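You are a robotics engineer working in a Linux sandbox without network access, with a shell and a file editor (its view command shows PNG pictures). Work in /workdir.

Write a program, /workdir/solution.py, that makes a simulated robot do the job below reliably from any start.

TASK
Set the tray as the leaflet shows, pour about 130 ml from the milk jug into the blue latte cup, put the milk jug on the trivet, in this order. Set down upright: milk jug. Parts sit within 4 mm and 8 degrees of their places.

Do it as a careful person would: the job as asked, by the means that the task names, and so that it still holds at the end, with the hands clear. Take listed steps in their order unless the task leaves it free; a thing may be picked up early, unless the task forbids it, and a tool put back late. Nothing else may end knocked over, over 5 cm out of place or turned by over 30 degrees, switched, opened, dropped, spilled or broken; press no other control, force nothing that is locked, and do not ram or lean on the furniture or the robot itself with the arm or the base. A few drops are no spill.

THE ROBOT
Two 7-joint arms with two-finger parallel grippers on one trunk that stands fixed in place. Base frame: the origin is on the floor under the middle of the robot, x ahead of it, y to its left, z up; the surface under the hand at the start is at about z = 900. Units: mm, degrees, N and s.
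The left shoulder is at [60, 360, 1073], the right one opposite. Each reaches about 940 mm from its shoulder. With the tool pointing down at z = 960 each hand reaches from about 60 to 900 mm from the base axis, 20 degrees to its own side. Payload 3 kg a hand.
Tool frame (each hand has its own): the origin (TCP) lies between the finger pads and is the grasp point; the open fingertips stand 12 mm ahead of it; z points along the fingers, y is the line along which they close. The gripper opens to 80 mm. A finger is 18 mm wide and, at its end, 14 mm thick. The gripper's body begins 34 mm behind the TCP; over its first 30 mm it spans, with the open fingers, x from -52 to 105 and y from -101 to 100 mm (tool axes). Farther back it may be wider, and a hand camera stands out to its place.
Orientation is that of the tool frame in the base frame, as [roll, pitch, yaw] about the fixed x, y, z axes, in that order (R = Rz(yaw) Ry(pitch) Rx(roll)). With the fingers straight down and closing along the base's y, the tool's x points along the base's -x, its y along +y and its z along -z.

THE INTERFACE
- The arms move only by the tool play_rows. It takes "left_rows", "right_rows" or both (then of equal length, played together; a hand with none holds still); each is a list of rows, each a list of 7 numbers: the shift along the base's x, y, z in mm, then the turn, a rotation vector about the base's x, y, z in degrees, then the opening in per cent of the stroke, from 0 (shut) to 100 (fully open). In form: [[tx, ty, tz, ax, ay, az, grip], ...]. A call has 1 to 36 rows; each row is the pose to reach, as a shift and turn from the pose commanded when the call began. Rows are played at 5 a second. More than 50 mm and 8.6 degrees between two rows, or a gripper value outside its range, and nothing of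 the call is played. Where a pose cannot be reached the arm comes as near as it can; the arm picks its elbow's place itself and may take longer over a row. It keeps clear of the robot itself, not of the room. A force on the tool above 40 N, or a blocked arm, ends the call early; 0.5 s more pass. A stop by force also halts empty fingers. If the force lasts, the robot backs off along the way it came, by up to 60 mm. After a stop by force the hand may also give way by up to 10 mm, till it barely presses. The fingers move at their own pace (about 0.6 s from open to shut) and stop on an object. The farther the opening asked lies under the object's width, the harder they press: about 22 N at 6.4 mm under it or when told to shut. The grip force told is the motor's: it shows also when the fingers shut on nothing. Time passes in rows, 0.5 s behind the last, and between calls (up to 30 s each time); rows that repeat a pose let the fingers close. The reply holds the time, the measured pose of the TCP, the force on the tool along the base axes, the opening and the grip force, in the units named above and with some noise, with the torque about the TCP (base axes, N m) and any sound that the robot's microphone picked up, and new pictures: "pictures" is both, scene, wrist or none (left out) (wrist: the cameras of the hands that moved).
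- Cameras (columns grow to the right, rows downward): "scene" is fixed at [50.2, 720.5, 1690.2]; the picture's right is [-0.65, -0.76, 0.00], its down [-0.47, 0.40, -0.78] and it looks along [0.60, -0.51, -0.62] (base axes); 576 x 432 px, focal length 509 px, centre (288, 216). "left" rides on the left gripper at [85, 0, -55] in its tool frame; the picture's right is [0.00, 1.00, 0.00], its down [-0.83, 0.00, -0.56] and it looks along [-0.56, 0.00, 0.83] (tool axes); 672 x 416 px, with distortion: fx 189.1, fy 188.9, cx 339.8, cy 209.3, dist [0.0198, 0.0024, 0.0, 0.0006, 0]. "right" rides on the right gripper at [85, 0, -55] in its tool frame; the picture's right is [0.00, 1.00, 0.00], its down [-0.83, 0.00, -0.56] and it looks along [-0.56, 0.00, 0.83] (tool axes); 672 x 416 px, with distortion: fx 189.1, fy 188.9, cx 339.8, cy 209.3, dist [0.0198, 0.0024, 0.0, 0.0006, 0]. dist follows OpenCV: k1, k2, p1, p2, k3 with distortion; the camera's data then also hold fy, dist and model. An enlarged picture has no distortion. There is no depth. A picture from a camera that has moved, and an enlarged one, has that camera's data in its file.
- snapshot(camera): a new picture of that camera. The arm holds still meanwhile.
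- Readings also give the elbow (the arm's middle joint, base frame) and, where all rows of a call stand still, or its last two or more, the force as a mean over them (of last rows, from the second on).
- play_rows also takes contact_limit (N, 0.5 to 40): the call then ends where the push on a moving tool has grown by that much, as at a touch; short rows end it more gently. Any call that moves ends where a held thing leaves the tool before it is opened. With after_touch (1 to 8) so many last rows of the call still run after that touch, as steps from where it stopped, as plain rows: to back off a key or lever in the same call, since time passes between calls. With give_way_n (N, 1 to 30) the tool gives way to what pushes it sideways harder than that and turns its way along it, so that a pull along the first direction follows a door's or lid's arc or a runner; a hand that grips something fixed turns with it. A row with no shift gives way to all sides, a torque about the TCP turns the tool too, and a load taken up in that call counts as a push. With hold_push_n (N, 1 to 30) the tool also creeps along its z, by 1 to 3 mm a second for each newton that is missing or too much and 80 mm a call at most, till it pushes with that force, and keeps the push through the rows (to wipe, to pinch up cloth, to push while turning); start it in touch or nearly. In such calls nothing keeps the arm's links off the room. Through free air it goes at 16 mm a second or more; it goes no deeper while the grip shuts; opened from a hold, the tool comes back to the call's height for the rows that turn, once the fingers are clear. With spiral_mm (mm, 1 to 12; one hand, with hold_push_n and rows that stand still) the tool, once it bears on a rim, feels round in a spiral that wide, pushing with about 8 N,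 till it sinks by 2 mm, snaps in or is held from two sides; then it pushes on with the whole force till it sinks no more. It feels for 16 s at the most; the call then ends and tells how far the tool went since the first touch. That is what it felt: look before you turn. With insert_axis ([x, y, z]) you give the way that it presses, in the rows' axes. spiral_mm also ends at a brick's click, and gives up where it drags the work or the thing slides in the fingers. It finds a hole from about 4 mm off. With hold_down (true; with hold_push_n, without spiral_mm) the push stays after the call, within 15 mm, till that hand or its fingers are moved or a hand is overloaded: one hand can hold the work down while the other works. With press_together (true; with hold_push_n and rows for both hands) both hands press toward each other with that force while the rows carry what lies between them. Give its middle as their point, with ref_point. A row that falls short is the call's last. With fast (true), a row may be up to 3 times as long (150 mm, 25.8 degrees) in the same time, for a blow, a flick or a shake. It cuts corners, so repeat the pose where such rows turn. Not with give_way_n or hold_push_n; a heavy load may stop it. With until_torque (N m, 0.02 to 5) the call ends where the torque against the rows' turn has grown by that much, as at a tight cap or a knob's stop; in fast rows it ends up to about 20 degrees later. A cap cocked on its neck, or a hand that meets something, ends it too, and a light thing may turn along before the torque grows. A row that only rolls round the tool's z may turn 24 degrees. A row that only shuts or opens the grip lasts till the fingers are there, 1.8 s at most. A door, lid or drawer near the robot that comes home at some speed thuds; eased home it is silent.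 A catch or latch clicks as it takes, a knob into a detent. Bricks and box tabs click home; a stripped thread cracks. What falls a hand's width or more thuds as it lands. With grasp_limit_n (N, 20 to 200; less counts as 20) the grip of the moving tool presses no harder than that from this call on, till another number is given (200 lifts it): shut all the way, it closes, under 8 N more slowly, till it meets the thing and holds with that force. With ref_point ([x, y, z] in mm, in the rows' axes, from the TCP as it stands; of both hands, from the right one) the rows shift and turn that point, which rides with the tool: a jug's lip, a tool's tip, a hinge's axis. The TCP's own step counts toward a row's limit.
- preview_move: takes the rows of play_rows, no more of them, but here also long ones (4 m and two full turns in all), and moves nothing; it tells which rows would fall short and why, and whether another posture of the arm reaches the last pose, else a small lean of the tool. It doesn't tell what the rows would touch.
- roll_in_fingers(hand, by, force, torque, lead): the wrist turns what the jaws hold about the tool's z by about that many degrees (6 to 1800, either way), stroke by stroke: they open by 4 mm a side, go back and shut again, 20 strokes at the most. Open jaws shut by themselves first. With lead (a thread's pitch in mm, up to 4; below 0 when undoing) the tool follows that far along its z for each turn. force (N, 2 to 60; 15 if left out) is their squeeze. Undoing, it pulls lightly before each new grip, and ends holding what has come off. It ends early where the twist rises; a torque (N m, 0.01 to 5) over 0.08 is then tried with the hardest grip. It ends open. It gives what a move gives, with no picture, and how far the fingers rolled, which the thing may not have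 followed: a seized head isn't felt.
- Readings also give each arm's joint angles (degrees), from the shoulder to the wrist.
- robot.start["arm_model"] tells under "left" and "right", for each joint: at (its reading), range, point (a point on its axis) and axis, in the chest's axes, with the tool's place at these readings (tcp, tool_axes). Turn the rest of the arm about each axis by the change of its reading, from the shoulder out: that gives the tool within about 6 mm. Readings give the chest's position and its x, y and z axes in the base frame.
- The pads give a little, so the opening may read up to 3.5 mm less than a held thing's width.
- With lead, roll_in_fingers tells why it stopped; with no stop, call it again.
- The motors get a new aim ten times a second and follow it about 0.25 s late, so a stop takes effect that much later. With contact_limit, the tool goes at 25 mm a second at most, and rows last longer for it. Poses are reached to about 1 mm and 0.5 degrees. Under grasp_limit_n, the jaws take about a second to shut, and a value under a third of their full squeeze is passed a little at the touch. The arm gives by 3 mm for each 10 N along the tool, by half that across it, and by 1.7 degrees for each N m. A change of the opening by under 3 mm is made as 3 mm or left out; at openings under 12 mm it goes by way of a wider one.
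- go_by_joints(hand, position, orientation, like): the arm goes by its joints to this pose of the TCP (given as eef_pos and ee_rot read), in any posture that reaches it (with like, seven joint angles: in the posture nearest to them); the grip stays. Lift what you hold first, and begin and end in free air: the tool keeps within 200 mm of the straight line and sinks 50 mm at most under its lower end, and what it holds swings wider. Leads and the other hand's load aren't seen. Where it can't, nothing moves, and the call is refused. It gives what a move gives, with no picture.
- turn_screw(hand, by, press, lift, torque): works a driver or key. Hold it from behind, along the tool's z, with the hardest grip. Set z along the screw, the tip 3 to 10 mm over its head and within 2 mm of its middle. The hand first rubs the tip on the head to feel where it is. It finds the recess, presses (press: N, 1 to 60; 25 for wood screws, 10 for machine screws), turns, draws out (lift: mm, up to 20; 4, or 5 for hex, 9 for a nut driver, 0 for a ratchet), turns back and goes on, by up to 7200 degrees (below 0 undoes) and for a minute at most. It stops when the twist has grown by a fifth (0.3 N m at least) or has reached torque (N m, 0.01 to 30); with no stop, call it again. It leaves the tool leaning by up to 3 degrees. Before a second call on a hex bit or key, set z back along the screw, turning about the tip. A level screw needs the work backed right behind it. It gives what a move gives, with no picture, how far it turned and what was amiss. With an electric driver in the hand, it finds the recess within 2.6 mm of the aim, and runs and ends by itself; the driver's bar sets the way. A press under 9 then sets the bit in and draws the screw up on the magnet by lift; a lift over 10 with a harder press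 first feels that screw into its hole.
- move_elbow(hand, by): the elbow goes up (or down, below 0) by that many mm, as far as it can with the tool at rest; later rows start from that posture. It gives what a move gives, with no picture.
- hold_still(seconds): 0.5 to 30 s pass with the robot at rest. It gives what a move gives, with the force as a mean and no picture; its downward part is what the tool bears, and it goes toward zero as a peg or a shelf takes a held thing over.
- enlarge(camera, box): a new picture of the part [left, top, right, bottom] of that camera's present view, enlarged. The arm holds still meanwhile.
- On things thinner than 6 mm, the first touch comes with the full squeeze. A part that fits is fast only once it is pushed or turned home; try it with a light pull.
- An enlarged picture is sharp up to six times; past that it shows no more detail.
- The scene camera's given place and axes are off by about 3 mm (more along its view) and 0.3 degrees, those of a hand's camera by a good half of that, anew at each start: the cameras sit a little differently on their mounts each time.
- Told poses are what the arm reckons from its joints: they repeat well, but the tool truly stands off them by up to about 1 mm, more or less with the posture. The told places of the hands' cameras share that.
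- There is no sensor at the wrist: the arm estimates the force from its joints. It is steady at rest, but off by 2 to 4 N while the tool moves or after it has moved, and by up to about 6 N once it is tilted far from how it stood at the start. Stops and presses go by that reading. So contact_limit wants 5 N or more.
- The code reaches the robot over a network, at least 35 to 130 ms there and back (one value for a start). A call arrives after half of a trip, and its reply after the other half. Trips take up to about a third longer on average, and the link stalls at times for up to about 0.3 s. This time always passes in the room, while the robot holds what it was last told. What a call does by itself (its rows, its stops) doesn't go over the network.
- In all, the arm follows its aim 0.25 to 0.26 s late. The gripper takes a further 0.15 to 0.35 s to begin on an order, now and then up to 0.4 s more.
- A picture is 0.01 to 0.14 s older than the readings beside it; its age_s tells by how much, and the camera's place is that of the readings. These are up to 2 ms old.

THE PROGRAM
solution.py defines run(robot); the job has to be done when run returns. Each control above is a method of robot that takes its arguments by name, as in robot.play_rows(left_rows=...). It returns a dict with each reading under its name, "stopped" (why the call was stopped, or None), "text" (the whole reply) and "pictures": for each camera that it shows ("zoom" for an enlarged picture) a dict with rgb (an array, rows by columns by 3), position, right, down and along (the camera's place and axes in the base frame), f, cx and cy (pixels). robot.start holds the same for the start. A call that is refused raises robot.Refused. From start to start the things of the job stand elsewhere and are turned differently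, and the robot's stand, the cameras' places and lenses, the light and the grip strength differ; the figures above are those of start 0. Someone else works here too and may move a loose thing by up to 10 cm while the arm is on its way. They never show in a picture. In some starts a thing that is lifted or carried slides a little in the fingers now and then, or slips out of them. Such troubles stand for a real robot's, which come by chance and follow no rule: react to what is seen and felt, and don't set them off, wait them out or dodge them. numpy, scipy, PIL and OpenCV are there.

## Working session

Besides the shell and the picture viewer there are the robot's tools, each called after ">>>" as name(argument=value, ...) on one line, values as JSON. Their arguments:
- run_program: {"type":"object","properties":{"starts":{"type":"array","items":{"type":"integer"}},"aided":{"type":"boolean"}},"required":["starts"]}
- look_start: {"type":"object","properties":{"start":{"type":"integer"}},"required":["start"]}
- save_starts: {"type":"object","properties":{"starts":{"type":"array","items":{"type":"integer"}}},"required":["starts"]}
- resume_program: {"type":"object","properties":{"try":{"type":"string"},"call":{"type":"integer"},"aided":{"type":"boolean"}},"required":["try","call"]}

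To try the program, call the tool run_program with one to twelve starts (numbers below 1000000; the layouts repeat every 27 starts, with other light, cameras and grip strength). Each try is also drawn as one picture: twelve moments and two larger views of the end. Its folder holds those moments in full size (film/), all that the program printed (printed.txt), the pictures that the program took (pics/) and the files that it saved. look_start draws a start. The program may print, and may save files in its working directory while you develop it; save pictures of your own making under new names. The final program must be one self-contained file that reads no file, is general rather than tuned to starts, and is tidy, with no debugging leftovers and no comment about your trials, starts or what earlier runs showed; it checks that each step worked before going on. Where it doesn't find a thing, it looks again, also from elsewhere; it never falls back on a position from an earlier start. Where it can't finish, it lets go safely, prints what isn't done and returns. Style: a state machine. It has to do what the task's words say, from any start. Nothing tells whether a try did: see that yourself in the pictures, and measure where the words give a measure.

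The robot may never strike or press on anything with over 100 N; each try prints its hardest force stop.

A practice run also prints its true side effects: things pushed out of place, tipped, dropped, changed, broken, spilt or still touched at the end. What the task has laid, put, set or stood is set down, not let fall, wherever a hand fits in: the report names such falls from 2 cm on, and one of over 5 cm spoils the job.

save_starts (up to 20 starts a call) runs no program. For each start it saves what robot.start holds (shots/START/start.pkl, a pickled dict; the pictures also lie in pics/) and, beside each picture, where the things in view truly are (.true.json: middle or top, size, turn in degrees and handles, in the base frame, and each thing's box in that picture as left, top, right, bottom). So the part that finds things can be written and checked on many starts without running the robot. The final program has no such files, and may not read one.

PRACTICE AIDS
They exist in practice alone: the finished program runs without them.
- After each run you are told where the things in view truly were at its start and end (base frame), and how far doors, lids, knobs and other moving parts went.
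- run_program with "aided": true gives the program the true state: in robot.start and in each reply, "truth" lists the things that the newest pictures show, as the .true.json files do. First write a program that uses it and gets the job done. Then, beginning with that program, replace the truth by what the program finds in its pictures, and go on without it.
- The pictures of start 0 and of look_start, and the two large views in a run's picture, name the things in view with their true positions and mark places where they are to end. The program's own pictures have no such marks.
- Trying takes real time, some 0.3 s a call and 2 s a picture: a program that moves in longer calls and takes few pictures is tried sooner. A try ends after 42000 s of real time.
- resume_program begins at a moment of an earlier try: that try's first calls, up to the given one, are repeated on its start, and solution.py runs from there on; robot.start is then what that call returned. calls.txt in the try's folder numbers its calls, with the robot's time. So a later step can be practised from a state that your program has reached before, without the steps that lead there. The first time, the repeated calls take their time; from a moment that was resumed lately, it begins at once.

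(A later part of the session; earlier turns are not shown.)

```bash
cd /workdir && sed -n 1,330p src/70_errands.py
```

```text
# ---------------------------------------------------------------- moving things

GENTLE_GRIP, FIRM_GRIP = 20, 200


class Errand:
    """Takes a thing from where it is to its place. A grasp is the pose of the tool in the thing's frame."""

    stops = (45, 15)                # how far short of the grasp the hand stops to look
    rise = 25                       # how high the thing is lifted, and hovers over its place
    sink = 0.5                      # how far below its place it is lowered, if it touches nothing
    pace = 0.8
    is_bulky = False                # whether it takes both cameras to tell how the thing lies in the hand
    leeway = (2.8, 3.5, 4.5, 5.0)   # as Room.offset, for the thing to count as in its place

    def __init__(self, name, scout, grasps, dislike, opening, widths):
        self.name, self.scout, self.room = name, scout, scout.room
        self.grasps, self.dislike, self.opening, self.widths = grasps, dislike, opening, widths
        self.base, _, period = PLACES.get(name, (None, None, 360))
        self.ground = TRAY if self.base in PLACES else self.base
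        self.spins = np.arange(0.0, 360, period or 20)
        self.arm = self.grasp = self.spin = self.origin = self.lifted = None
        self.engaged = self.shut = self.helped = False
        self.slack = 0.0    # how far the hand may reach into the things' margins
        self.hitches = 0    # how often something has gone wrong with this grasp

    # The poses of the tool. Those at the pick and at the landing also take stacks of grasps.

    def resting_pose(self):
        """The thing's pose without the pictures' noise: a slight slant, or lying deeper than its place's floor."""
        pose, middle = self.room.pose(self.name), LOOKS[self.name].middle
        if self.name in self.room.riders(self.base):
            pose = shift(z=max(self.room.goal(self.name)[2, 3] - pose[2, 3], 0)) @ pose
        return upright(pose @ frame(middle)) @ frame(-middle) if tilt_of(pose) < 8 else pose

    def targets(self, spins):
        return self.room.goal(self.name) @ rz(spins)

    def pick(self, pose, grasp):
        return pose @ grasp

    def lift(self, pose, grasp):
        return [shift(z=self.rise) @ pose @ grasp]

    def landing(self, target, grasp):
        """As low as the fingers can go without meeting what the thing goes on."""
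        lowest = apply(target @ grasp, hand_skin(self.widths[1]))[..., 2].min(-1)
        return shift(z=np.maximum(self.room.top(self.base) + 1 - lowest, 0)) @ target @ grasp

    def hover(self, target, grasp):
        return shift(z=self.rise) @ self.landing(target, grasp)

    def grip(self):
        """The grasp as it has turned out."""
        return inverse(self.arm.in_hand)

    # Planning

    def load(self):
        return [self.name, *self.room.riders(self.name)]

    def awkwardness(self, tools, opening):
        """Grows as the hand comes close to things and as its camera sinks; infinite where it doesn't fit."""
        skin = apply(tools, hand_skin(opening))
        gap, lowest = clearance(self.room.solids(self.load())[1:], skin), skin[..., 2].min(-1)
        cost = (0.6 / (1 + np.abs(gap)) + 0.4 * np.maximum(BOARD_TOP + 1.5 - lowest, 0)
                + 1.5 * np.maximum(-tools[:, 2, 0], 0))
        return np.where((gap > -self.slack) & (lowest > COUNTER_TOP + 1), cost, np.inf)

    def options(self, arm, dislike):
        """The arm's best grasps, each with its cost and the target that suits it best."""
        rate, targets = arm.kinematics.rate, self.targets(self.spins)
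        picks = self.pick(self.resting_pose(), self.grasps)
        costs = dislike + self.awkwardness(picks, self.opening)
        costs = costs + 0.5 * self.awkwardness(picks @ shift(z=-self.stops[0]), self.opening)
        free = varied(costs, 400)
        if len(free) == 0:
            return []
        strain, joints = rate(arm.joints, picks[free])
        costs = costs[free] + strain
        best = varied(costs, 1200 // len(targets))
        if len(best) == 0:
            return []
        which, target = [g.astype(int) for g in grid(best, range(len(targets)))]
        grasps = self.grasps[free[which]]
        landings = self.landing(targets[target], grasps)
        costs = costs[which] + self.awkwardness(landings, self.widths[1] + 8)
        costs = (costs + rate(joints[which], landings, inverse(grasps))[0]).reshape(len(best), -1)
        return [(costs[i].min(), arm, self.grasps[free[best[i]]], targets[np.argmin(costs[i])])
                for i in cheapest(costs.min(1), 30)]

    def is_feasible(self, arm, grasp, target):
        """Whether there are free ways to the thing and on to its place."""
        pose = self.resting_pose()
        pick, lift = self.pick(pose, grasp), self.lift(pose, grasp)
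        stance = Stance(arm.kinematics, arm.joints, arm.pose, self.opening)
        way = stance.route(pick @ shift(z=-self.stops[0]), self.room.solids())
        if way is None:
            return False
        joints, strain = stance.along([*way, pick, *lift])
        loaded = Stance(arm.kinematics, joints[-1], lift[-1], self.widths[1], self.name, inverse(grasp))
        way = loaded.route(self.hover(target, grasp), self.room.solids(self.load())) if np.isfinite(strain) else None
        return way is not None and np.isfinite(loaded.along([*way, self.landing(target, grasp)])[1])

    def arms(self):
        return self.room.arms

    def plan(self, setbacks):
        """Chooses the arm and the grasp; after setbacks, not the same again. Returns whether there is one."""
        dislike = self.dislike + 0.15 * setbacks * np.random.default_rng(setbacks).random(len(self.grasps))
        options = [option for arm in self.arms() for option in self.options(arm, dislike)]
        for _, arm, grasp, target in sorted(options, key=lambda option: option[0]):
            if self.is_feasible(arm, grasp, target):
                self.arm, self.grasp = arm, grasp
                return True
        return False

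    # Doing

    def make_room(self):
        self.helped = False
        self.room.park(self.room.other(self.arm))

    def call_helper(self):
        """Brings up the other hand, so that its camera looks on."""
        if not self.helped:
            self.helped = True
            self.scout.station(place_of(self.room.goal(self.name)), 150, vec(VIEWPOINTS[0][0]))

    def look_at(self, name):
        return self.scout.track(name, self.room.arms if self.helped else [self.arm])

    def watch(self, name, expected):
        """Returns whether a thing shows; raises if it has moved, unless it was missed there before and yet found."""
        seen = self.look_at(name)
        if seen is False and not self.scout.letdowns_at(name, expected):
            raise Lost(name)
        if not near(self.room.pose(name), expected, 14, 25):
            raise Moved(name)
        return bool(seen)

    def free_pick(self):
        """The pick by the newest look at the thing, provided that the hand still fits in there."""
        pick = self.pick(self.resting_pose(), self.grasp)
        if clearance(self.room.solids(self.load())[1:], apply(pick, hand_skin(self.opening))) < -2:
            raise Trouble(f"the {self.name} leaves no room for that grasp")
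        return pick

    def approach(self):
        """Brings the open hand up to the thing, looking at it on the way."""
        arm, planned = self.arm, self.resting_pose()
        arm.asked_opening = self.opening
        way = arm.stance.route(self.pick(planned, self.grasp) @ shift(z=-self.stops[0]), self.room.obstacles(arm))
        if way is None:
            raise Stuck(f"there is no way to the {self.name}")
        far = np.flatnonzero(length(place_of(way) - place_of(way[-1])) > 90)
        if len(far):
            arm.follow(way[:far[-1] + 1])
            self.watch(self.name, planned)
            way = way[far[-1] + 1:]
        arm.follow(way, 0.7)
        seen = self.watch(self.name, planned)
        for stop in self.stops[1:]:
            pick, self.engaged = self.free_pick(), True
            arm.settle_at(pick @ shift(z=-stop))
            seen |= self.watch(self.name, planned)
        if not seen:
            raise Lost(self.name)

    def squeeze(self):
        self.arm.set_opening(0, 5, grasp_limit_n=FIRM_GRIP)

    def close(self):
        arm, pick = self.arm, self.free_pick()
        self.engaged = True
        arm.settle_at(pick @ shift(z=-self.stops[-1]))
        arm.follow(pick, 0.4, touch=8)
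        if not near(arm.pose, pick, 3, 4):
            raise Trouble(f"the fingers met something beside the {self.name}")
        self.shut = True
        self.squeeze()
        if not self.feels_held():
            raise Lost(self.name)
        arm.held, arm.in_hand = self.name, inverse(arm.pose) @ pick @ inverse(self.grasp)

    def take(self):
        self.origin = self.resting_pose()
        self.close()
        self.arm.follow(self.lift(self.origin, self.grasp), self.pace / 3)
        self.lifted, self.engaged = self.arm.pose, False
        self.make_sure()

    def feels_held(self):
        return self.widths[0] <= self.arm.opening <= self.widths[1]

    def holds(self):
        """Whether the thing is in the fingers; notes how it lies there. A thin one has to be seen."""
        if not self.feels_held():
            return False
        seen = self.look_at(self.name)
        planned, actual = [vec(length(p[:2]), p[2]) for p in (place_of(self.grasp), place_of(self.grip()))]
        return self.widths[0] > 0 or bool(seen and length(actual - planned) < 14)

    def make_sure(self):
        if not self.holds():
            raise Trouble(f"the {self.name} is not in the fingers")

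    def way_on(self):
        """The way that brings the thing over its place."""
        arm, grip, targets = self.arm, self.grip(), self.targets(self.spins)
        landings = self.landing(targets, grip)
        strain = np.minimum(arm.kinematics.rate(arm.joints, landings, arm.in_hand)[0], 20)
        for i in cheapest(strain + np.minimum(self.awkwardness(landings, self.widths[1] + 8), 10), 5):
            way = arm.stance.route(self.hover(targets[i], grip), self.room.obstacles(arm))
            if way is not None:
                self.spin = self.spins[i]
                return way
        raise Stuck(f"there is no way to the place of the {self.name}")

    def carry(self):
        self.arm.follow(self.way_on(), self.pace)

    def aim(self):
        """Looks at the load and at its place, and lines them up."""
        expected = {name: self.room.pose(name) for name in (self.ground, self.base)}
        if self.is_bulky:
            self.call_helper()
        for _ in range(3):
            if not any([self.watch(name, pose) for name, pose in expected.items()]) and not self.helped:
                self.call_helper()
                continue
            self.make_sure()
            hover = self.hover(self.targets(self.spin), self.grip())
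            if near(self.arm.pose, hover, 7, 7):
                return
            self.arm.settle_at(hover, self.pace / 2)

    def lower(self):
        """Lowers the thing into its place. Returns whether it got all the way down."""
        landing = self.landing(self.targets(self.spin), self.grip())
        self.arm.settle_at(shift(z=10) @ landing, self.pace / 2)
        self.arm.follow(shift(z=-self.sink) @ landing, 0.25, touch=6)
        return place_of(self.arm.pose)[2] < place_of(landing)[2] + 3

    def set_down(self):
        for tries_left in (2, 1, 0):
            self.aim()
            self.engaged = True
            if self.lower() or not tries_left:
                break
            self.arm.follow(shift(z=self.rise) @ self.arm.pose, self.pace / 2)
            self.engaged = False
            self.call_helper()
        self.release(self.targets(self.spin))

    def open_fingers(self):
        self.arm.set_opening(max(self.arm.opening + 10, min(self.opening, 20)), 3)

    def release(self, pose):
        """Opens the hand and draws it back, leaving the thing at that pose."""
        if self.arm.held:
            self.arm.held, self.arm.in_hand, self.room.poses[self.name] = None, EMPTY, pose
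        if self.shut:
            self.shut = False
            self.open_fingers()
        if self.engaged:
            self.engaged = False
            self.arm.follow(self.arm.pose @ shift(z=-self.stops[0]), 0.4)

    def withdraw(self):
        """Takes the load back over the place that it came from."""
        if self.lifted is not None:
            self.make_room()
            self.room.move(self.arm, [self.hover(self.origin, self.grip()), self.lifted], self.pace)

    def put_back(self):
        """Sets the load down where it came from, or failing that where it is."""
        self.withdraw()
        height = apply(self.arm.pose, self.arm.stance.skin)[:, 2].min() - COUNTER_TOP
        self.engaged = True
        self.arm.follow(shift(z=-height - 2) @ self.arm.pose, 0.25, touch=6)
        self.release(self.room.pose(self.name))

    def is_in_place(self, lenience=1.0):
        return bool((self.room.offset(self.name) <= lenience * vec(self.leeway)).all())

    def check(self):
        """Looks whether the thing sits in its place; if in doubt, once more from above."""
        if all(self.look_at(name) for name in (self.ground, self.name)) and self.is_in_place():
            return True
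        self.scout.review([self.ground, self.name])
        return self.is_in_place()


def across(heights, spins, leans, back=FINGERTIP, x=0.0):
    """Grasps from above that span a thing, and how much each is to be avoided."""
    z, spin, lean = grid(heights, spins, leans)
    return shift(x, 0, z) @ hand_axes(spin, lean) @ shift(z=-back), np.abs(lean) / 100 + np.abs(z - heights[0]) / 12


class BrittleErrand(Errand):
    """Jaws that are told to shut overshoot their limit, so they are sent only a little under the thing's width."""

    def squeeze(self):
        for opening in (self.widths[0], self.widths[0] - 3):
            self.arm.set_opening(opening, 4, grasp_limit_n=GENTLE_GRIP)
            if self.arm.reading("grip_force") > 4:
                break

    def feels_held(self):
        return super().feels_held() and self.arm.reading("grip_force") > 2


class BiscuitErrand(BrittleErrand):
    """The biscuit settles in its dish by itself, and its dome tells little of its tilt."""

    leeway = (5.0, 6.0, 0.0, 25.0)


class SugarErrand(BrittleErrand):
    leeway = (2.3, 3.5, 4.5, 6.0)

    def grip(self):
        """The pads turn the lump square to themselves."""
        grasp = inverse(self.arm.in_hand)
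        return rz(-wrapped(bearing(grasp[:3, 1]), 90)) @ grasp


class SaucerErrand(Errand):
    """The saucer is too wide to span, so it is pinched by its sloping rim.
```

```bash
cd /workdir && sed -n 330,580p src/70_errands.py; cat src/90_service.py
```

```text
    """The saucer is too wide to span, so it is pinched by its sloping rim.

    The hand can't lie as flat as that slope near the counter. It wedges the rim between its fingers, tips the saucer
    up on the far edge of its foot, and sets it down the same way.
    """

    stops = (45, 20)
    rise, pace, is_bulky = 36, 0.6, True
    leeway = (3.0, 3.5, 0.0, 3.0)
    SLOPE, LEG = 73, 65

    def __init__(self, scout):
        spin, roll = grid(ALL_ROUND, (90, -90))
        super().__init__(SAUCER, scout, rz(spin) @ shift(-70, 0, 19.5) @ hand_axes(0, self.SLOPE, roll), 0, 21, (0, 12))

    def tipped(self, pose, grasp, tip, hand_tilt, forward=0.0):
        """The tool's pose with the saucer tipped by that angle, and the rim wedged as far as the hand's tilt needs."""
        spin = rz(bearing(-place_of(grasp)))
        grasp = inverse(spin) @ grasp
        wedge = max(0, self.SLOPE - hand_tilt - tip)
        bite = 13 + 70 + grasp[..., :1, 3]
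        gape = bite * np.sin(np.radians(wedge)) + 3 * np.cos(np.radians(wedge)) - 3
        upward = np.sign(grasp[..., 2:3, 1]) * grasp[..., :3, 1]
        wedged = about(at(grasp, z=13) + 1.5 * upward, ry(wedge)) @ frame(-gape / 2 * upward) @ grasp
        return pose @ spin @ shift(x=forward) @ about((30, 0, 0), ry(tip)) @ wedged

    def pick(self, pose, grasp):
        return self.tipped(pose, grasp, 0, 26)

    def lift(self, pose, grasp):
        """A saucer that leans on something loses that lean as it is tipped."""
        poses = glide(pose, shift(z=30 * np.sin(np.radians(tilt_of(pose)))) @ upright(pose), 3)
        path = [self.tipped(each, grasp, *step) for each, step in zip(poses, ((7, 33), (14, 40), (22, 46)))]
        return path + [self.hover(poses[-1], grasp)]

    def landing(self, target, grasp):
        return self.tipped(target, grasp, 2, 28, 3.2)

    def hover(self, target, grasp):
        """The higher, the more the saucer sags."""
        tool = self.tipped(upright(target), grasp, 22, 51)
        if not self.room.holder(SAUCER):
            return shift(z=self.rise) @ tool
        rim = apply(tool @ self.arm.in_hand, level(oval(70), 18))
        return shift(z=self.rise + max(place_of(target)[2] - rim[:, 2].min(), 0)) @ tool

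    def grip(self):
        """The grasp without the saucer's sag, which goes as soon as it touches down."""
        grasp = inverse(self.arm.in_hand)
        axis = unit(np.cross(grasp[:3, 2], UP))
        return about(at(grasp, z=10), turn(axis * (self.SLOPE - tilt_of(grasp @ EMPTY)))) @ grasp

    def take(self):
        """A saucer that sags from the first would drop on the way, so it goes back."""
        super().take()
        self.engaged = not near(inverse(self.arm.in_hand), self.grip(), 8, 7)
        if self.engaged:
            raise Trouble("the saucer sags in the fingers")

    def carry(self):
        """Goes by short legs with a look after each, since a saucer that sags would plough the tray along."""
        arm, way, planned = self.arm, self.way_on(), self.arm.in_hand
        while len(way):
            count = max(1, np.cumprod(length(place_of(way) - place_of(arm.pose)) < self.LEG).sum())
            arm.follow(way[:count], self.pace)
            way = way[count:]
            self.make_sure()
            if not near(arm.in_hand, planned, 8, 6):
                raise Trouble("the saucer has shifted in the fingers")

    def lower(self):
        """The foot's far edge goes into the recess first and slides on to its wall."""
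        target, grip = self.targets(self.spin), self.grip()
        self.arm.settle_at(shift(z=10) @ self.tipped(target, grip, 20, 48, -3), 0.3)
        path = [self.tipped(target, grip, *step) for step in ((17, 46, -3), (11, 40, 2.4))]
        self.arm.follow(path + [self.landing(target, grip)], 0.15)
        return True

    def open_fingers(self):
        for opening in (14, 19, 24):
            self.arm.set_opening(opening)

    def plan(self, setbacks):
        return not self.room.riders(SAUCER) and super().plan(setbacks)


class CupErrand(Errand):
    """The cup would sag on its handle, so it is pinched by its rim."""

    stops = (32,)
    rise, sink, pace, is_bulky = 20, 3.0, 0.5, True

    def __init__(self, scout):
        spin, lean, roll = grid(range(35, 330, 10), (0, 12, -12, 24, -24, 36, -36), (0, 180))
        grasps = rz(spin) @ shift(47.2, 0, 58) @ ry(10) @ hand_axes(90, lean, roll) @ shift(z=-PAD_MIDDLE)
        super().__init__(CUP, scout, grasps, np.abs(lean) / 100, 26, (1, 10))


class JugErrand(Errand):
    """The right hand pinches the jug's flat handle from the side, so that it can pour by rolling."""

    stops = (45, 28)
    rise, sink, pace = 20, 3.0, 0.45
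    leeway = (9.0, 5.0, 0.0, 6.0)
    HANDLE_BEARING = 182.0

    def __init__(self, scout):
        grasps = shift(75, 0, 87) @ hand_axes(-90, vec([88]), 180) @ shift(z=-9)
        super().__init__(JUG, scout, grasps, 0, 16, (1.5, 8))

    @classmethod
    def is_ready(cls, room, to_pour=True):
        return abs(wrapped(yaw_of(room.pose(JUG)) - cls.HANDLE_BEARING)) < (15 if to_pour else 40)

    def arms(self):
        return self.room.arms[1:]

    def look_at(self, name):
        """The jug hides the trivet from its own hand. The helper's errors are the same for both, and cancel."""
        return self.scout.track(name, [self.room.other(self.arm) if self.helped else self.arm])

    def approach(self):
        """A high elbow leaves the wrist the most room to roll."""
        super().approach()
        self.arm.raise_elbow()
        self.watch(JUG, self.room.pose(JUG))

    def open_fingers(self):
        """The inner finger sinks, so that it doesn't drag the handle along by its top."""
        super().open_fingers()
        self.arm.follow(shift(z=-10) @ self.arm.pose, 0.25)


class Shifting(Errand):
    """Makes a thing ready for a later step, without lifting it."""

    stops = (35,)

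    def lift(self, pose, grasp):
        return glide(pose, self.targets(self.spins)[0], 12) @ grasp

    def landing(self, target, grasp):
        return target @ grasp

    def hover(self, target, grasp):
        return target @ grasp

    def set_down(self):
        self.release(self.room.pose(self.name))


class JugTurning(Shifting):
    """Turns the jug where it stands, by the top of its handle, till the right hand can take it."""

    def __init__(self, scout):
        lean, roll = grid((-20, 0, 20, 40), (0, 180))
        grasps = shift(64, 0, 101) @ hand_axes(180, lean, roll) @ shift(z=-PAD_MIDDLE)
        super().__init__(JUG, scout, grasps, np.abs(lean) / 200, 40, (13, 22))
        self.spins = vec([JugErrand.HANDLE_BEARING])

    def targets(self, spins):
        return frame(place_of(self.room.pose(JUG))) @ rz(spins)

    def take(self):
        self.close()

    def carry(self):
        self.arm.follow(self.lift(self.room.pose(JUG), self.grip()), 0.5)

    def check(self):
        return self.watch(JUG, self.room.pose(JUG)) and JugErrand.is_ready(self.room)


class TrivetSliding(Shifting):
    """On crumbs the trivet rocks and wanders. The fingertips draw it off them, far enough to shed those that it
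    drags along, and part of the way back."""

    LEAST, CLEAR, BACK, PRESS = 44.0, 92.0, 32.0, 3.5

    def __init__(self, scout, crumbs):
        x, lean, spin, roll = grid((0, -34), (0, 15, 30, 42, 54), range(0, 360, 30), (0, 180))
        grasps = shift(x, 0, 8 + 9 * np.sin(np.radians(lean))) @ hand_axes(spin, lean, roll) @ shift(z=-FINGERTIP)
        is_low = apply(grasps, HAND_BODY)[..., 2].min(1) < 20
        super().__init__(TRIVET, scout, grasps, np.where(is_low, np.inf, lean / 100 - x / 200), 24, (24, 24))
        self.away, self.way = place_of(self.resting_pose()) - crumbs, None
        self.out = max(self.LEAST, self.CLEAR - length(self.away)) + self.BACK

    def plan(self, setbacks):
        """Tries the ways that lead from the crumbs and have room for the trivet, first those not out of reach."""
        turns = np.arange(-48, 49, 12)
        ways = place_of(rz(bearing(self.away) + turns) @ shift(x=1))
        ends = place_of(self.room.poses[TRIVET]) + self.out * ways + 8 * UP
        lack = np.maximum(60 - clearance(self.room.solids([TRIVET])[1:], ends[:, None]), 0)
        costs = np.abs(turns) + np.where(lack < 8, 2 * lack, np.inf) + 30 * np.maximum(ways[:, 0], 0)
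        for self.way in ways[cheapest(costs, 6)]:
            if super().plan(setbacks):
                return True
        return False

    def resting_pose(self):
        pose = upright(self.room.poses[TRIVET])
        return shift(z=COUNTER_TOP - pose[2, 3]) @ pose

    def targets(self, spins):
        return frame(self.out * self.way) @ self.resting_pose() @ rz(spins)

    def take(self):
        pick, self.engaged = self.free_pick(), True
        self.arm.settle_at(shift(z=10) @ pick)
        self.arm.follow(shift(z=-self.PRESS) @ pick, 0.15)

    def drag(self, *distances):
        shifts = frame(np.outer(distances, self.way))
        self.arm.follow(shifts @ self.arm.pose, 0.15)
        self.room.poses[TRIVET] = shifts[-1] @ self.resting_pose()

    def carry(self):
        """The trivet is to stay near its old place, so a look tells whether it has to come back further."""
        goal = place_of(self.resting_pose()) + (self.out - self.BACK) * self.way
        self.drag(self.out, self.out - self.BACK)
        self.look_at(TRIVET)
        excess = (place_of(self.resting_pose()) - goal) @ self.way
        if excess > 1.5:
            self.drag(-excess)

    def check(self):
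        expected = self.room.pose(TRIVET)
        self.scout.review([TRIVET])
        return near(self.room.pose(TRIVET), expected, 12, 180)


def errand_for(name, scout):
    if name == SAUCER:
        return SaucerErrand(scout)
    if name == CUP:
        return CupErrand(scout)
    if name == JUG:
        return JugErrand(scout)
    leans = (0, 12, -12, 24, -24, 36, -36)
    grasps, opening, widths = {
        BISCUIT_DISH: (across((22, 25), ALL_ROUND, leans, PAD_MIDDLE), 72, (52, 60)),
        SUGAR_DISH: (across((19, 22), ALL_ROUND, leans, PAD_MIDDLE), 62, (42, 50)),
        BISCUIT: (across((3, 4.5, 6), range(0, 360, 5), (*leans, 48, -48)), 48, (29.4, 36)),
        SUGAR: (across((9, 12), range(0, 360, 90), leans), 30, (12.5, 18)),
        SPOON: (across((2, 4), (0, 180), leans[:3], x=3), 26, (5, 12)),
    }[name]
    return {BISCUIT: BiscuitErrand, SUGAR: SugarErrand}.get(name, Errand)(name, scout, *grasps, opening, widths)
# ---------------------------------------------------------------- the job

SURVEY, INSPECTION = "survey", "inspection"
PATIENCE = 11


class Service:
    """The job as a state machine: each state is a method that returns the next state."""

    def __init__(self, robot):
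        link = Link(robot)
        self.room = Room([Arm(link, side) for side in ("left", "right")])
        self.scout = Scout(self.room)
        self.pourer = Pourer(self.scout)
        self.step, self.errand = SURVEY, None
        self.done, self.given_up, self.lost = set(), set(), []
        self.setbacks = dict.fromkeys([SURVEY, INSPECTION, TRIVET, *PLACES], 0)
        self.bumped = self.stuck = False

    def run(self):
        state = self.choose_step
        while state:
            try:
                state = state()
            except (Trouble, ArithmeticError, LookupError, ValueError) as trouble:
                state = self.take_setback(trouble)
        self.report()

    def choose_step(self):
        """The first step that is neither done nor given up. The tray is inspected before the pour and at the end."""
        self.errand = None
        steps = [SURVEY, *[name for name in PLACES if name != JUG], TRIVET, JUG]
        steps.insert(len(steps) - (JUG not in self.done), INSPECTION)
        self.step = next((step for step in steps if step not in self.done | self.given_up), None)
        if self.step is None or SURVEY in self.given_up:
            return self.finish
        if self.step not in PLACES:
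            return {SURVEY: self.survey, TRIVET: self.look_for_crumbs, INSPECTION: self.inspect}[self.step]
        needed = CUP if self.step == JUG else PLACES[self.step][0]
        if needed in PLACES and self.room.offset(needed)[0] > 12:
            self.given_up.add(self.step)
            return self.choose_step
        must_turn = self.step == JUG and not JugErrand.is_ready(self.room, not self.pourer.is_done)
        self.errand = JugTurning(self.scout) if must_turn else errand_for(self.step, self.scout)
        return self.plan

    def survey(self):
        self.scout.survey()
        self.done.add(SURVEY)
        return self.choose_step

    def look_for_crumbs(self):
        self.scout.review([TRIVET])
        crumbs = None if self.room.riders(TRIVET) else self.scout.crumbs()
        if crumbs is None:
            self.done.add(TRIVET)
            return self.choose_step
        self.errand = TrivetSliding(self.scout, crumbs)
        return self.plan

    def plan(self):
        if not self.errand.plan(self.setbacks[self.step]):
            for arm in self.room.arms:
                self.room.park(arm)
            self.errand.slack = 1.8
            if not self.errand.plan(self.setbacks[self.step]):
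                self.lost.append(self.step)
                raise Trouble(f"there is no way to take the {self.step}")
        return self.approach

    def must_pour(self):
        return isinstance(self.errand, JugErrand) and not self.pourer.is_done

    def is_loaded(self):
        return any(arm.held for arm in self.room.arms)

    def approach(self):
        if self.must_pour():
            self.pourer.post_watcher()
        else:
            self.errand.make_room()
        self.errand.approach()
        return self.take

    def take(self):
        self.errand.take()
        return self.pour if self.must_pour() else self.carry

    def pour(self):
        self.pourer.come_up()
        self.errand.make_sure()
        self.pourer.pour()
        if not self.pourer.is_done:
            raise Trouble(f"only {self.pourer.milk:.0f} ml are in the cup")
        self.errand.make_room()
        self.errand.make_sure()
        return self.carry

    def carry(self):
        self.errand.carry()
        return self.set_down

    def set_down(self):
        self.errand.set_down()
        return self.check

    def check(self):
        if not self.errand.check():
            raise Trouble(f"the {self.step} doesn't sit right")
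        if not isinstance(self.errand, JugTurning):
            self.done.add(self.step)
            self.done.discard(INSPECTION)
        return self.choose_step

    def inspect(self):
        """Looks over what has been placed; what has since left its place is to be done again."""
        placed = [name for name in PLACES if name in self.done]
        self.scout.review([TRAY] + [name for name in placed if name != JUG])
        if JUG in placed:
            self.scout.review([TRIVET, JUG])
        self.done -= {name for name in placed if not errand_for(name, self.scout).is_in_place(1.5)}
        self.done.add(INSPECTION)
        return self.choose_step

    def take_setback(self, trouble):
        print(f"{self.step or 'end'}: {trouble}")
        if self.step is None:
            return None
        self.setbacks[self.step] += 1
        self.bumped |= isinstance(trouble, Stopped)
        self.stuck |= isinstance(trouble, Stuck)
        if isinstance(trouble, Lost):
            self.lost.append(trouble.name)
        if isinstance(trouble, Moved) and trouble.name == TRIVET:
            self.done.discard(TRIVET)
        return self.recover if self.setbacks[self.step] < 2 * PATIENCE else self.finish

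    def recover(self):
        """Gets the hand into a safe state: clear of the things, or with its load securely held."""
        errand = self.errand
        worn_out = self.setbacks[self.step] >= (PATIENCE // 3 if self.step == TRIVET else PATIENCE)
        needs_hand = self.step == JUG and TRIVET not in self.done | self.given_up
        if errand and errand.arm:
            errand.hitches += 1
            if errand.arm.held and not errand.holds():
                self.lost.append(errand.name)
                self.bumped = False
            elif errand.arm.held and not (worn_out or needs_hand or errand.engaged or errand.hitches > 3):
                return self.search
            elif errand.arm.held:
                self.lost.append(errand.name)
                errand.put_back()
            errand.release(self.room.pose(errand.name))
        if worn_out:
            self.given_up.add(self.step)
            self.lost.clear()
        return self.search

    def search(self):
        """Frees an arm that is stuck and finds again what is missing; after a bump, looks everything over."""
        self.lost = [name for name in self.lost if not self.room.holder(name)]
        if self.stuck:
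            self.stuck = False
            self.room.untangle()
        if self.bumped and SURVEY in self.done:
            self.bumped = False
            for name in [name for name in self.room.poses if not self.room.holder(name) and name not in self.lost]:
                self.scout.review([name])
        if self.lost and self.is_loaded():
            self.errand.withdraw()
        while self.lost:
            self.scout.find_again(self.lost[0])
            self.lost = [name for name in self.lost if name != self.lost[0]]
        if not self.is_loaded():
            return self.choose_step
        if self.must_pour():
            self.pourer.post_watcher()
            return self.pour
        self.errand.make_room()
        return self.carry

    def finish(self):
        self.step = None
        if self.is_loaded():
            self.errand.put_back()
        for arm in self.room.arms:
            self.room.park(arm)
        for arm in self.room.arms:
            self.room.move(arm, [arm.home])

    def report(self):
        undone = [f"the {name} is not in its place" for name in PLACES if name not in self.done]
        if not self.pourer.is_done:
            undone.append("the milk is not poured")
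        print("Not done: " + "; ".join(undone) if undone else f"Done, with {self.pourer.milk:.0f} ml of milk.")


def run(robot):
    Service(robot).run()
```

```bash
cd /workdir && cat dev/fake.py; cat dev/pt.sh; cat src/60_scout.py; nproc; free -m
```

```text
# kinematic stand-in for the robot, to test planning offline
import pickle,json,glob,sys,time,importlib.util,numpy as np
def load():
    sp=importlib.util.spec_from_file_location('sol','/workdir/solution.py'); m=importlib.util.module_from_spec(sp); sp.loader.exec_module(m); return m
class Fake:
    class Refused(Exception): pass
    def __init__(s,S,n):
        s.S=S; s.start=pickle.load(open(f'/workdir/shots/{n}/start.pkl','rb')); s.T={}
        for f in glob.glob(f'/workdir/shots/{n}/pics/*.true.json'):
            for t in json.load(open(f))['things']: s.T[t['name']]=t
        s.start['truth']=list(s.T.values()); s.r={k:v for k,v in s.start.items() if k not in('truth','pictures')}; s.r['stopped']=None
        s.K={h:S.Kinematics(s.start,h) for h in('left','right')}; s.worst=0
    def set(s,h,q):
        P=s.K[h].forward(q[None])[0][0]; s.r[h+'_joint angles']=list(q); s.r[h+'_eef_pos']=list(P[:3,3].round(1)); s.r[h+'_ee_rot']=list(s.S.Rotation.from_matrix(P[:3,:3]).as_euler('xyz',degrees=True))
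    def play_rows(s,**k):
        S=s.S
        for h in('left','right'):
            if h+'_rows' not in k: continue
            rows=np.array(k[h+'_rows']); q=np.array(s.r[h+'_joint angles']); P=s.K[h].forward(q[None])[0][0]
            d=np.diff(np.vstack([np.zeros(6),rows[:,:6]]),axis=0); assert len(rows)<=36 and S.length(d[:,:3]).max()<=50,(len(rows),S.length(d[:,:3]).max())
            path=S.frame(P[:3,3]+rows[:,:3],(S.turn(rows[:,3:6])@P)[:,:3,:3]); assert S.length(S.turn_between(np.concatenate([[P],path[:-1]]),path)).max()<=8.6
            H,st=s.K[h].track(q,path[None]); s.set(h,H[0,-1]); s.r[h+'_opening']=rows[-1,6]*.8; s.r['time_s']+=len(rows)*.2+.5; s.worst=max(s.worst,st[0])
        return dict(s.r)
    def snapshot(s,camera): return dict(s.r,pictures={camera:None})
    def enlarge(s,camera,box): return dict(s.r,pictures={'zoom':None})
    def hold_still(s,seconds): return dict(s.r)
cd /workdir; export OMP_NUM_THREADS=1 OPENBLAS_NUM_THREADS=1
(python3 ${1:-dev/plan_test.py} $(seq 0 13) > tmp/o1 2>&1 &  python3 ${1:-dev/plan_test.py} $(seq 14 26) > tmp/o2 2>&1; wait); cat tmp/o1 tmp/o2 | cut -c1-200 | uniq | sed 's/Done, with.*//' | paste -s -d' ' | sed 's/ calls [0-9]* relax [0-9]* t [0-9]* cpu \([0-9]*\) */\n/g; s/  */ /g' | cut -c1-330
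# ---------------------------------------------------------------- finding things

# Where the left camera stands, from what it looks at (the right one opposite), and how much wider it then searches.
VIEWPOINTS = [((-140, 195, 420), 1.0), ((-40, 170, 340), 1.4), ((-270, 190, 330), 1.9)]
LOOKOUTS = {"left": shift(400, 300, 1290) @ EMPTY, "right": shift(400, -120, 1290) @ EMPTY}
SHOWS_WELL = 0.4


class Scout:
    """Finds the things with the cameras on the hands, and keeps the room up to date."""

    def __init__(self, room):
        self.room, self.arms = room, room.arms
        self.letdowns, self.specks = [], np.zeros((0, 3))

    def survey(self):
        """Finds the tray, then what stands behind it, then what lies to its right."""
        room = self.room
        counter = np.stack(grid(range(300, 830, 8), range(-160, 500, 8), (COUNTER_TOP,)), -1)
        for arm in self.arms:
            arm.asked_opening = FULL_OPENING
            room.move(arm, [LOOKOUTS[arm.side]])
        for arm in self.arms:
            arm.camera.calibrate(counter, counter[(counter[:, 0] > 480) & (counter[:, 1] < 420)])
        if not self.spot(TRAY, self.views(counter, self.arms), counter.mean(0), 400):
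            self.find([TRAY], counter.mean(0), 300)
        tray = place_of(room.poses[TRAY])
        self.find([CUP, JUG, MACHINE], tray + (170, -10, 0), 190, stand_off=(-70, -30, 0))
        self.track(TRAY, self.arms)
        self.find([SAUCER, BISCUIT_DISH, SUGAR_DISH, SPOON, BISCUIT, SUGAR], tray + (30, -370, 9), 230)
        self.find([TRIVET], tray + (280, -270, 0), 150, stand_off=(-150, 0, 0))

    def post(self, arm, eye, points):
        """Brings a hand's camera near the eye, to look at the points. Returns whether it got there."""
        other = self.room.other(arm)
        stands = arm.camera.stands(eye, points, self.room.obstacles(arm), other.blinds() if other.held else [])
        return self.room.move(arm, stands[:6])

    def station(self, middle, half, eye):
        """Posts the free hands on both sides of a square, first the one that has to give way."""
        leftward = middle[1] > np.mean([place_of(arm.pose)[1] for arm in self.arms])
        for arm in self.arms if leftward else self.arms[::-1]:
            if not arm.held:
                side = 1 if arm.side == "left" else -1
                self.post(arm, middle + eye * (1, side, 1), square(middle, min(half, 170)))

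    def views(self, points, arms):
        return [arm.camera.view(points, self.room.other(arm).blinds()) for arm in arms if arm.camera.faces(points)]

    def close_ups(self, name, pose, arms):
        skin = np.concatenate([solid.skin(30) for solid in SHAPES[name]])
        return self.views(apply(pose, skin + 14 * unit(skin - LOOKS[name].middle)), arms)

    def blinds(self, name):
        """What may hide the thing."""
        return self.room.things([name, PLACES.get(name, (None,))[0]])

    def find(self, names, middle, half, stand_off=(0, 0, 0)):
        """Searches for things round the middle; those that don't show, further out and from elsewhere."""
        for eye, growth in VIEWPOINTS:
            self.station(middle + stand_off, half, vec(eye))
            reach = half * growth
            count = int(np.ceil(2 * reach / max(260, 7 * min(LOOKS[name].size for name in names))))
            steps = reach * ((2 * np.arange(count) + 1) / count - 1)
            views = [view for x, y in zip(*grid(steps, steps))
                     for view in self.views(square(middle + (x, y, 15), reach / count + 15), self.arms)]
            names = [name for name in names if not (
                self.spot_machine(growth) if name == MACHINE else self.spot(name, views, middle, reach))]
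            if not names:
                return
        raise Missing(f"can't find the {' or the '.join(names)}")

    def find_again(self, name):
        """Searches for a thing that is no longer where it was: near there, and then all over the counter."""
        poses = self.room.poses
        self.letdowns.append((name, at(poses[name], *LOOKS[name].middle)))
        height = UP * (COUNTER_TOP if name in (TRAY, TRIVET, CUP, JUG) else BOARD_TOP)
        try:
            self.find([name], place_of(poses[name]) * (1, 1, 0) + height, 130)
        except Missing:
            self.find([name], place_of(poses[TRAY]) * (1, 1, 0) + (30, -250, 0) + height, 280)

    def letdowns_at(self, name, pose):
        """How often the thing has been missed at that place."""
        middle = at(pose, *LOOKS[name].middle)
        return sum(what == name and length(where - middle) < 10 for what, where in self.letdowns)

    def review(self, names):
        """Looks at things that stand together from above, and searches for those that have gone."""
        places = np.array([place_of(self.room.poses[name]) for name in names])
        self.station((places.min(0) + places.max(0)) / 2, 150, vec(VIEWPOINTS[0][0]))
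        for name in names:
            is_covered = name == TRIVET and self.room.riders(name)
            if self.track(name, self.arms) is False and not is_covered:
                self.find_again(name)

    def credit(self, name, pose):
        """How likely it is that the thing lies there, for all else that is known."""
        room, middle = self.room, at(pose, *LOOKS[name].middle)[None]
        is_sunk = middle[0, 2] < COUNTER_TOP + (-3 if name == TRIVET else 3)
        if is_sunk or room.machine is not None and clearance(room.furniture()[:4], middle) < -10:
            return 0.0
        credit = 0.93 ** self.letdowns_at(name, pose)
        if name in PLACES and PLACES[name][0] in room.poses and length(place_of(pose - room.goal(name))) > 12:
            others = room.things([name, *room.riders(name)])
            credit *= 0.7 if clearance(others, place_of(pose)[None] + 3 * UP) < -0.5 else 1.0
        return credit

    def spot(self, name, views, middle, half):
        """Looks for the thing in the views, then closely at the likeliest places. Returns whether it is there."""
        look = LOOKS[name]
        found = [(merit * self.credit(name, pose), pose) for pose, merit in search(look, views, middle, half)]
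        found.sort(key=lambda pair: -pair[0])
        best, most = None, SHOWS_WELL
        for merit, pose in found[:3]:
            if merit > max(0.25, 0.8 * found[0][0]):
                close_ups = self.close_ups(name, pose, self.arms)
                starts = jitter(pose, look, np.minimum(look.freedom[:3], 1.5), np.minimum(look.freedom[3:], 6), 20)
                pose, close_merit = identify(look, starts, close_ups, 2.0, self.blinds(name) if name == TRAY else ())
                merit = (merit + 2 * close_merit * self.credit(name, pose)) / 3
                if merit > most:
                    best, most = pose, merit
        if best is not None:
            self.room.note(name, face_up(best) if name == SUGAR else best)
        return best is not None

    def spot_machine(self, growth):
        """Looks for the machine's drip tray behind the tray, the cup and the jug."""
        room, look = self.room, LOOKS[MACHINE]
        behind = {TRAY: (305, 108, 0), CUP: (120, 56, 0), JUG: (133, 180, 0)}
        guess = np.median([place_of(room.poses[name]) + behind[name] for name in behind if name in room.poses], 0)
        guess[2], reach = COUNTER_TOP, 42 * growth
        views = self.views(guess + np.stack(grid((-120, 50), (-230, 140), (0, 70)), -1), self.arms)
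        starts = frame(guess) @ shift(*grid(np.arange(-reach, reach, 7), np.arange(-reach, reach, 10)))
        best = max(fit(look, starts, views, 3, vec(20, 20, 1.5, 0.1, 0.1, 1), room.things()),
                   key=lambda match: match.share - length(place_of(match.pose) - guess) / 600)
        if best.share > SHOWS_WELL:
            room.machine = best.pose
        return best.share > SHOWS_WELL

    def track(self, name, arms, views=None):
        """Looks whether a thing is about where it is believed to be, and notes where just.

        Returns whether it is, or None if too little of it is in sight to tell.
        """
        look, belief, blinds, holder = LOOKS[name], self.room.pose(name), self.blinds(name), self.room.holder(name)
        views = [view for view in views or self.close_ups(name, belief, arms) if look.in_sight(belief, view, blinds)]
        if not views:
            return None
        loose = bool(holder or look.lean and (name != CUP or tilt_of(belief) > 2))
        sway = 0.4 if not loose or look.bulk is not None else 1.0 if holder and name == SUGAR else 5.0
        close = vec(6, 6, 4 if name == SPOON else 1.2, sway, sway, 6 if loose else 3)
        far = vec(24, 24, look.freedom[2], *close[3:] * (3 if loose else (1, 1, 4)))
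        drift, is_half_hidden = len(views) > 1, holder and look.size < 40

        def better(old, new, lead):
            """The pads' own edges mislead: between them, edges have to fit better and not just be more."""
            fits_better = new.share > old.share + 0.04 or not is_half_hidden
            return new if fits_better and new.evidence > old.evidence + lead else old

        starts = jitter(belief, look, close[:3] / 3.5, close[3:] / 2)
        match = best_fit(look, starts, views, 2.0, close, blinds, drift, belief)
        if is_half_hidden:
            match = better(fit(look, belief[None], views, 1.0, close / 3, blinds, drift)[0], match, 0.06)
        starts = jitter(belief, look, far[:3] / 3.5, far[3:] / 2, 36)
        starts = np.concatenate([starts, match.pose @ rz(vec(look.spins))])
        if holder and name == SAUCER:
            starts = np.concatenate([starts, sags(belief, look, at(holder.pose, z=10))])
        pose, share, _ = better(match, best_fit(look, starts, views, 3.5, far, blinds, drift), 0.05)
        if share < SHOWS_WELL:
            return False
        if len(look.spins) == 1:
            pose = pose @ rz(-lean_and_spin(inverse(belief) @ pose)[1])
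        self.room.note(name, face_up(pose) if name == SUGAR and not holder else pose)
        return True

    def crumbs(self):
        """The middle of the dark specks at the trivet's rim, or of those that it has come to cover, or None."""
        outward = place_of(rz(np.arange(0, 360, 0.5)) @ shift(x=1))
        middle = place_of(self.room.poses[TRIVET]) * (1, 1, 0) + (COUNTER_TOP + 1.5) * UP
        points = middle + np.arange(58, 64)[:, None, None] * outward
        blinds, specks = self.room.things(), np.zeros(points.shape[:2], bool)
        for view in self.views(points[-1], self.arms):
            light = view.sample(view.project(points), 0.7).sum(-1)
            specks |= (light < 0.7 * grey_closing(light, (1, 21), mode="wrap")) & view.shows(points, blinds)
        if specks.sum() > 24:
            self.specks = points[specks]
        close = self.specks[length(self.specks - middle) < 66]
        return close.mean(0) if len(close) else None
2
               total        used        free      shared  buff/cache   available
Mem:            3984         362        3491          13         371        3622
Swap:              0           0           0
```

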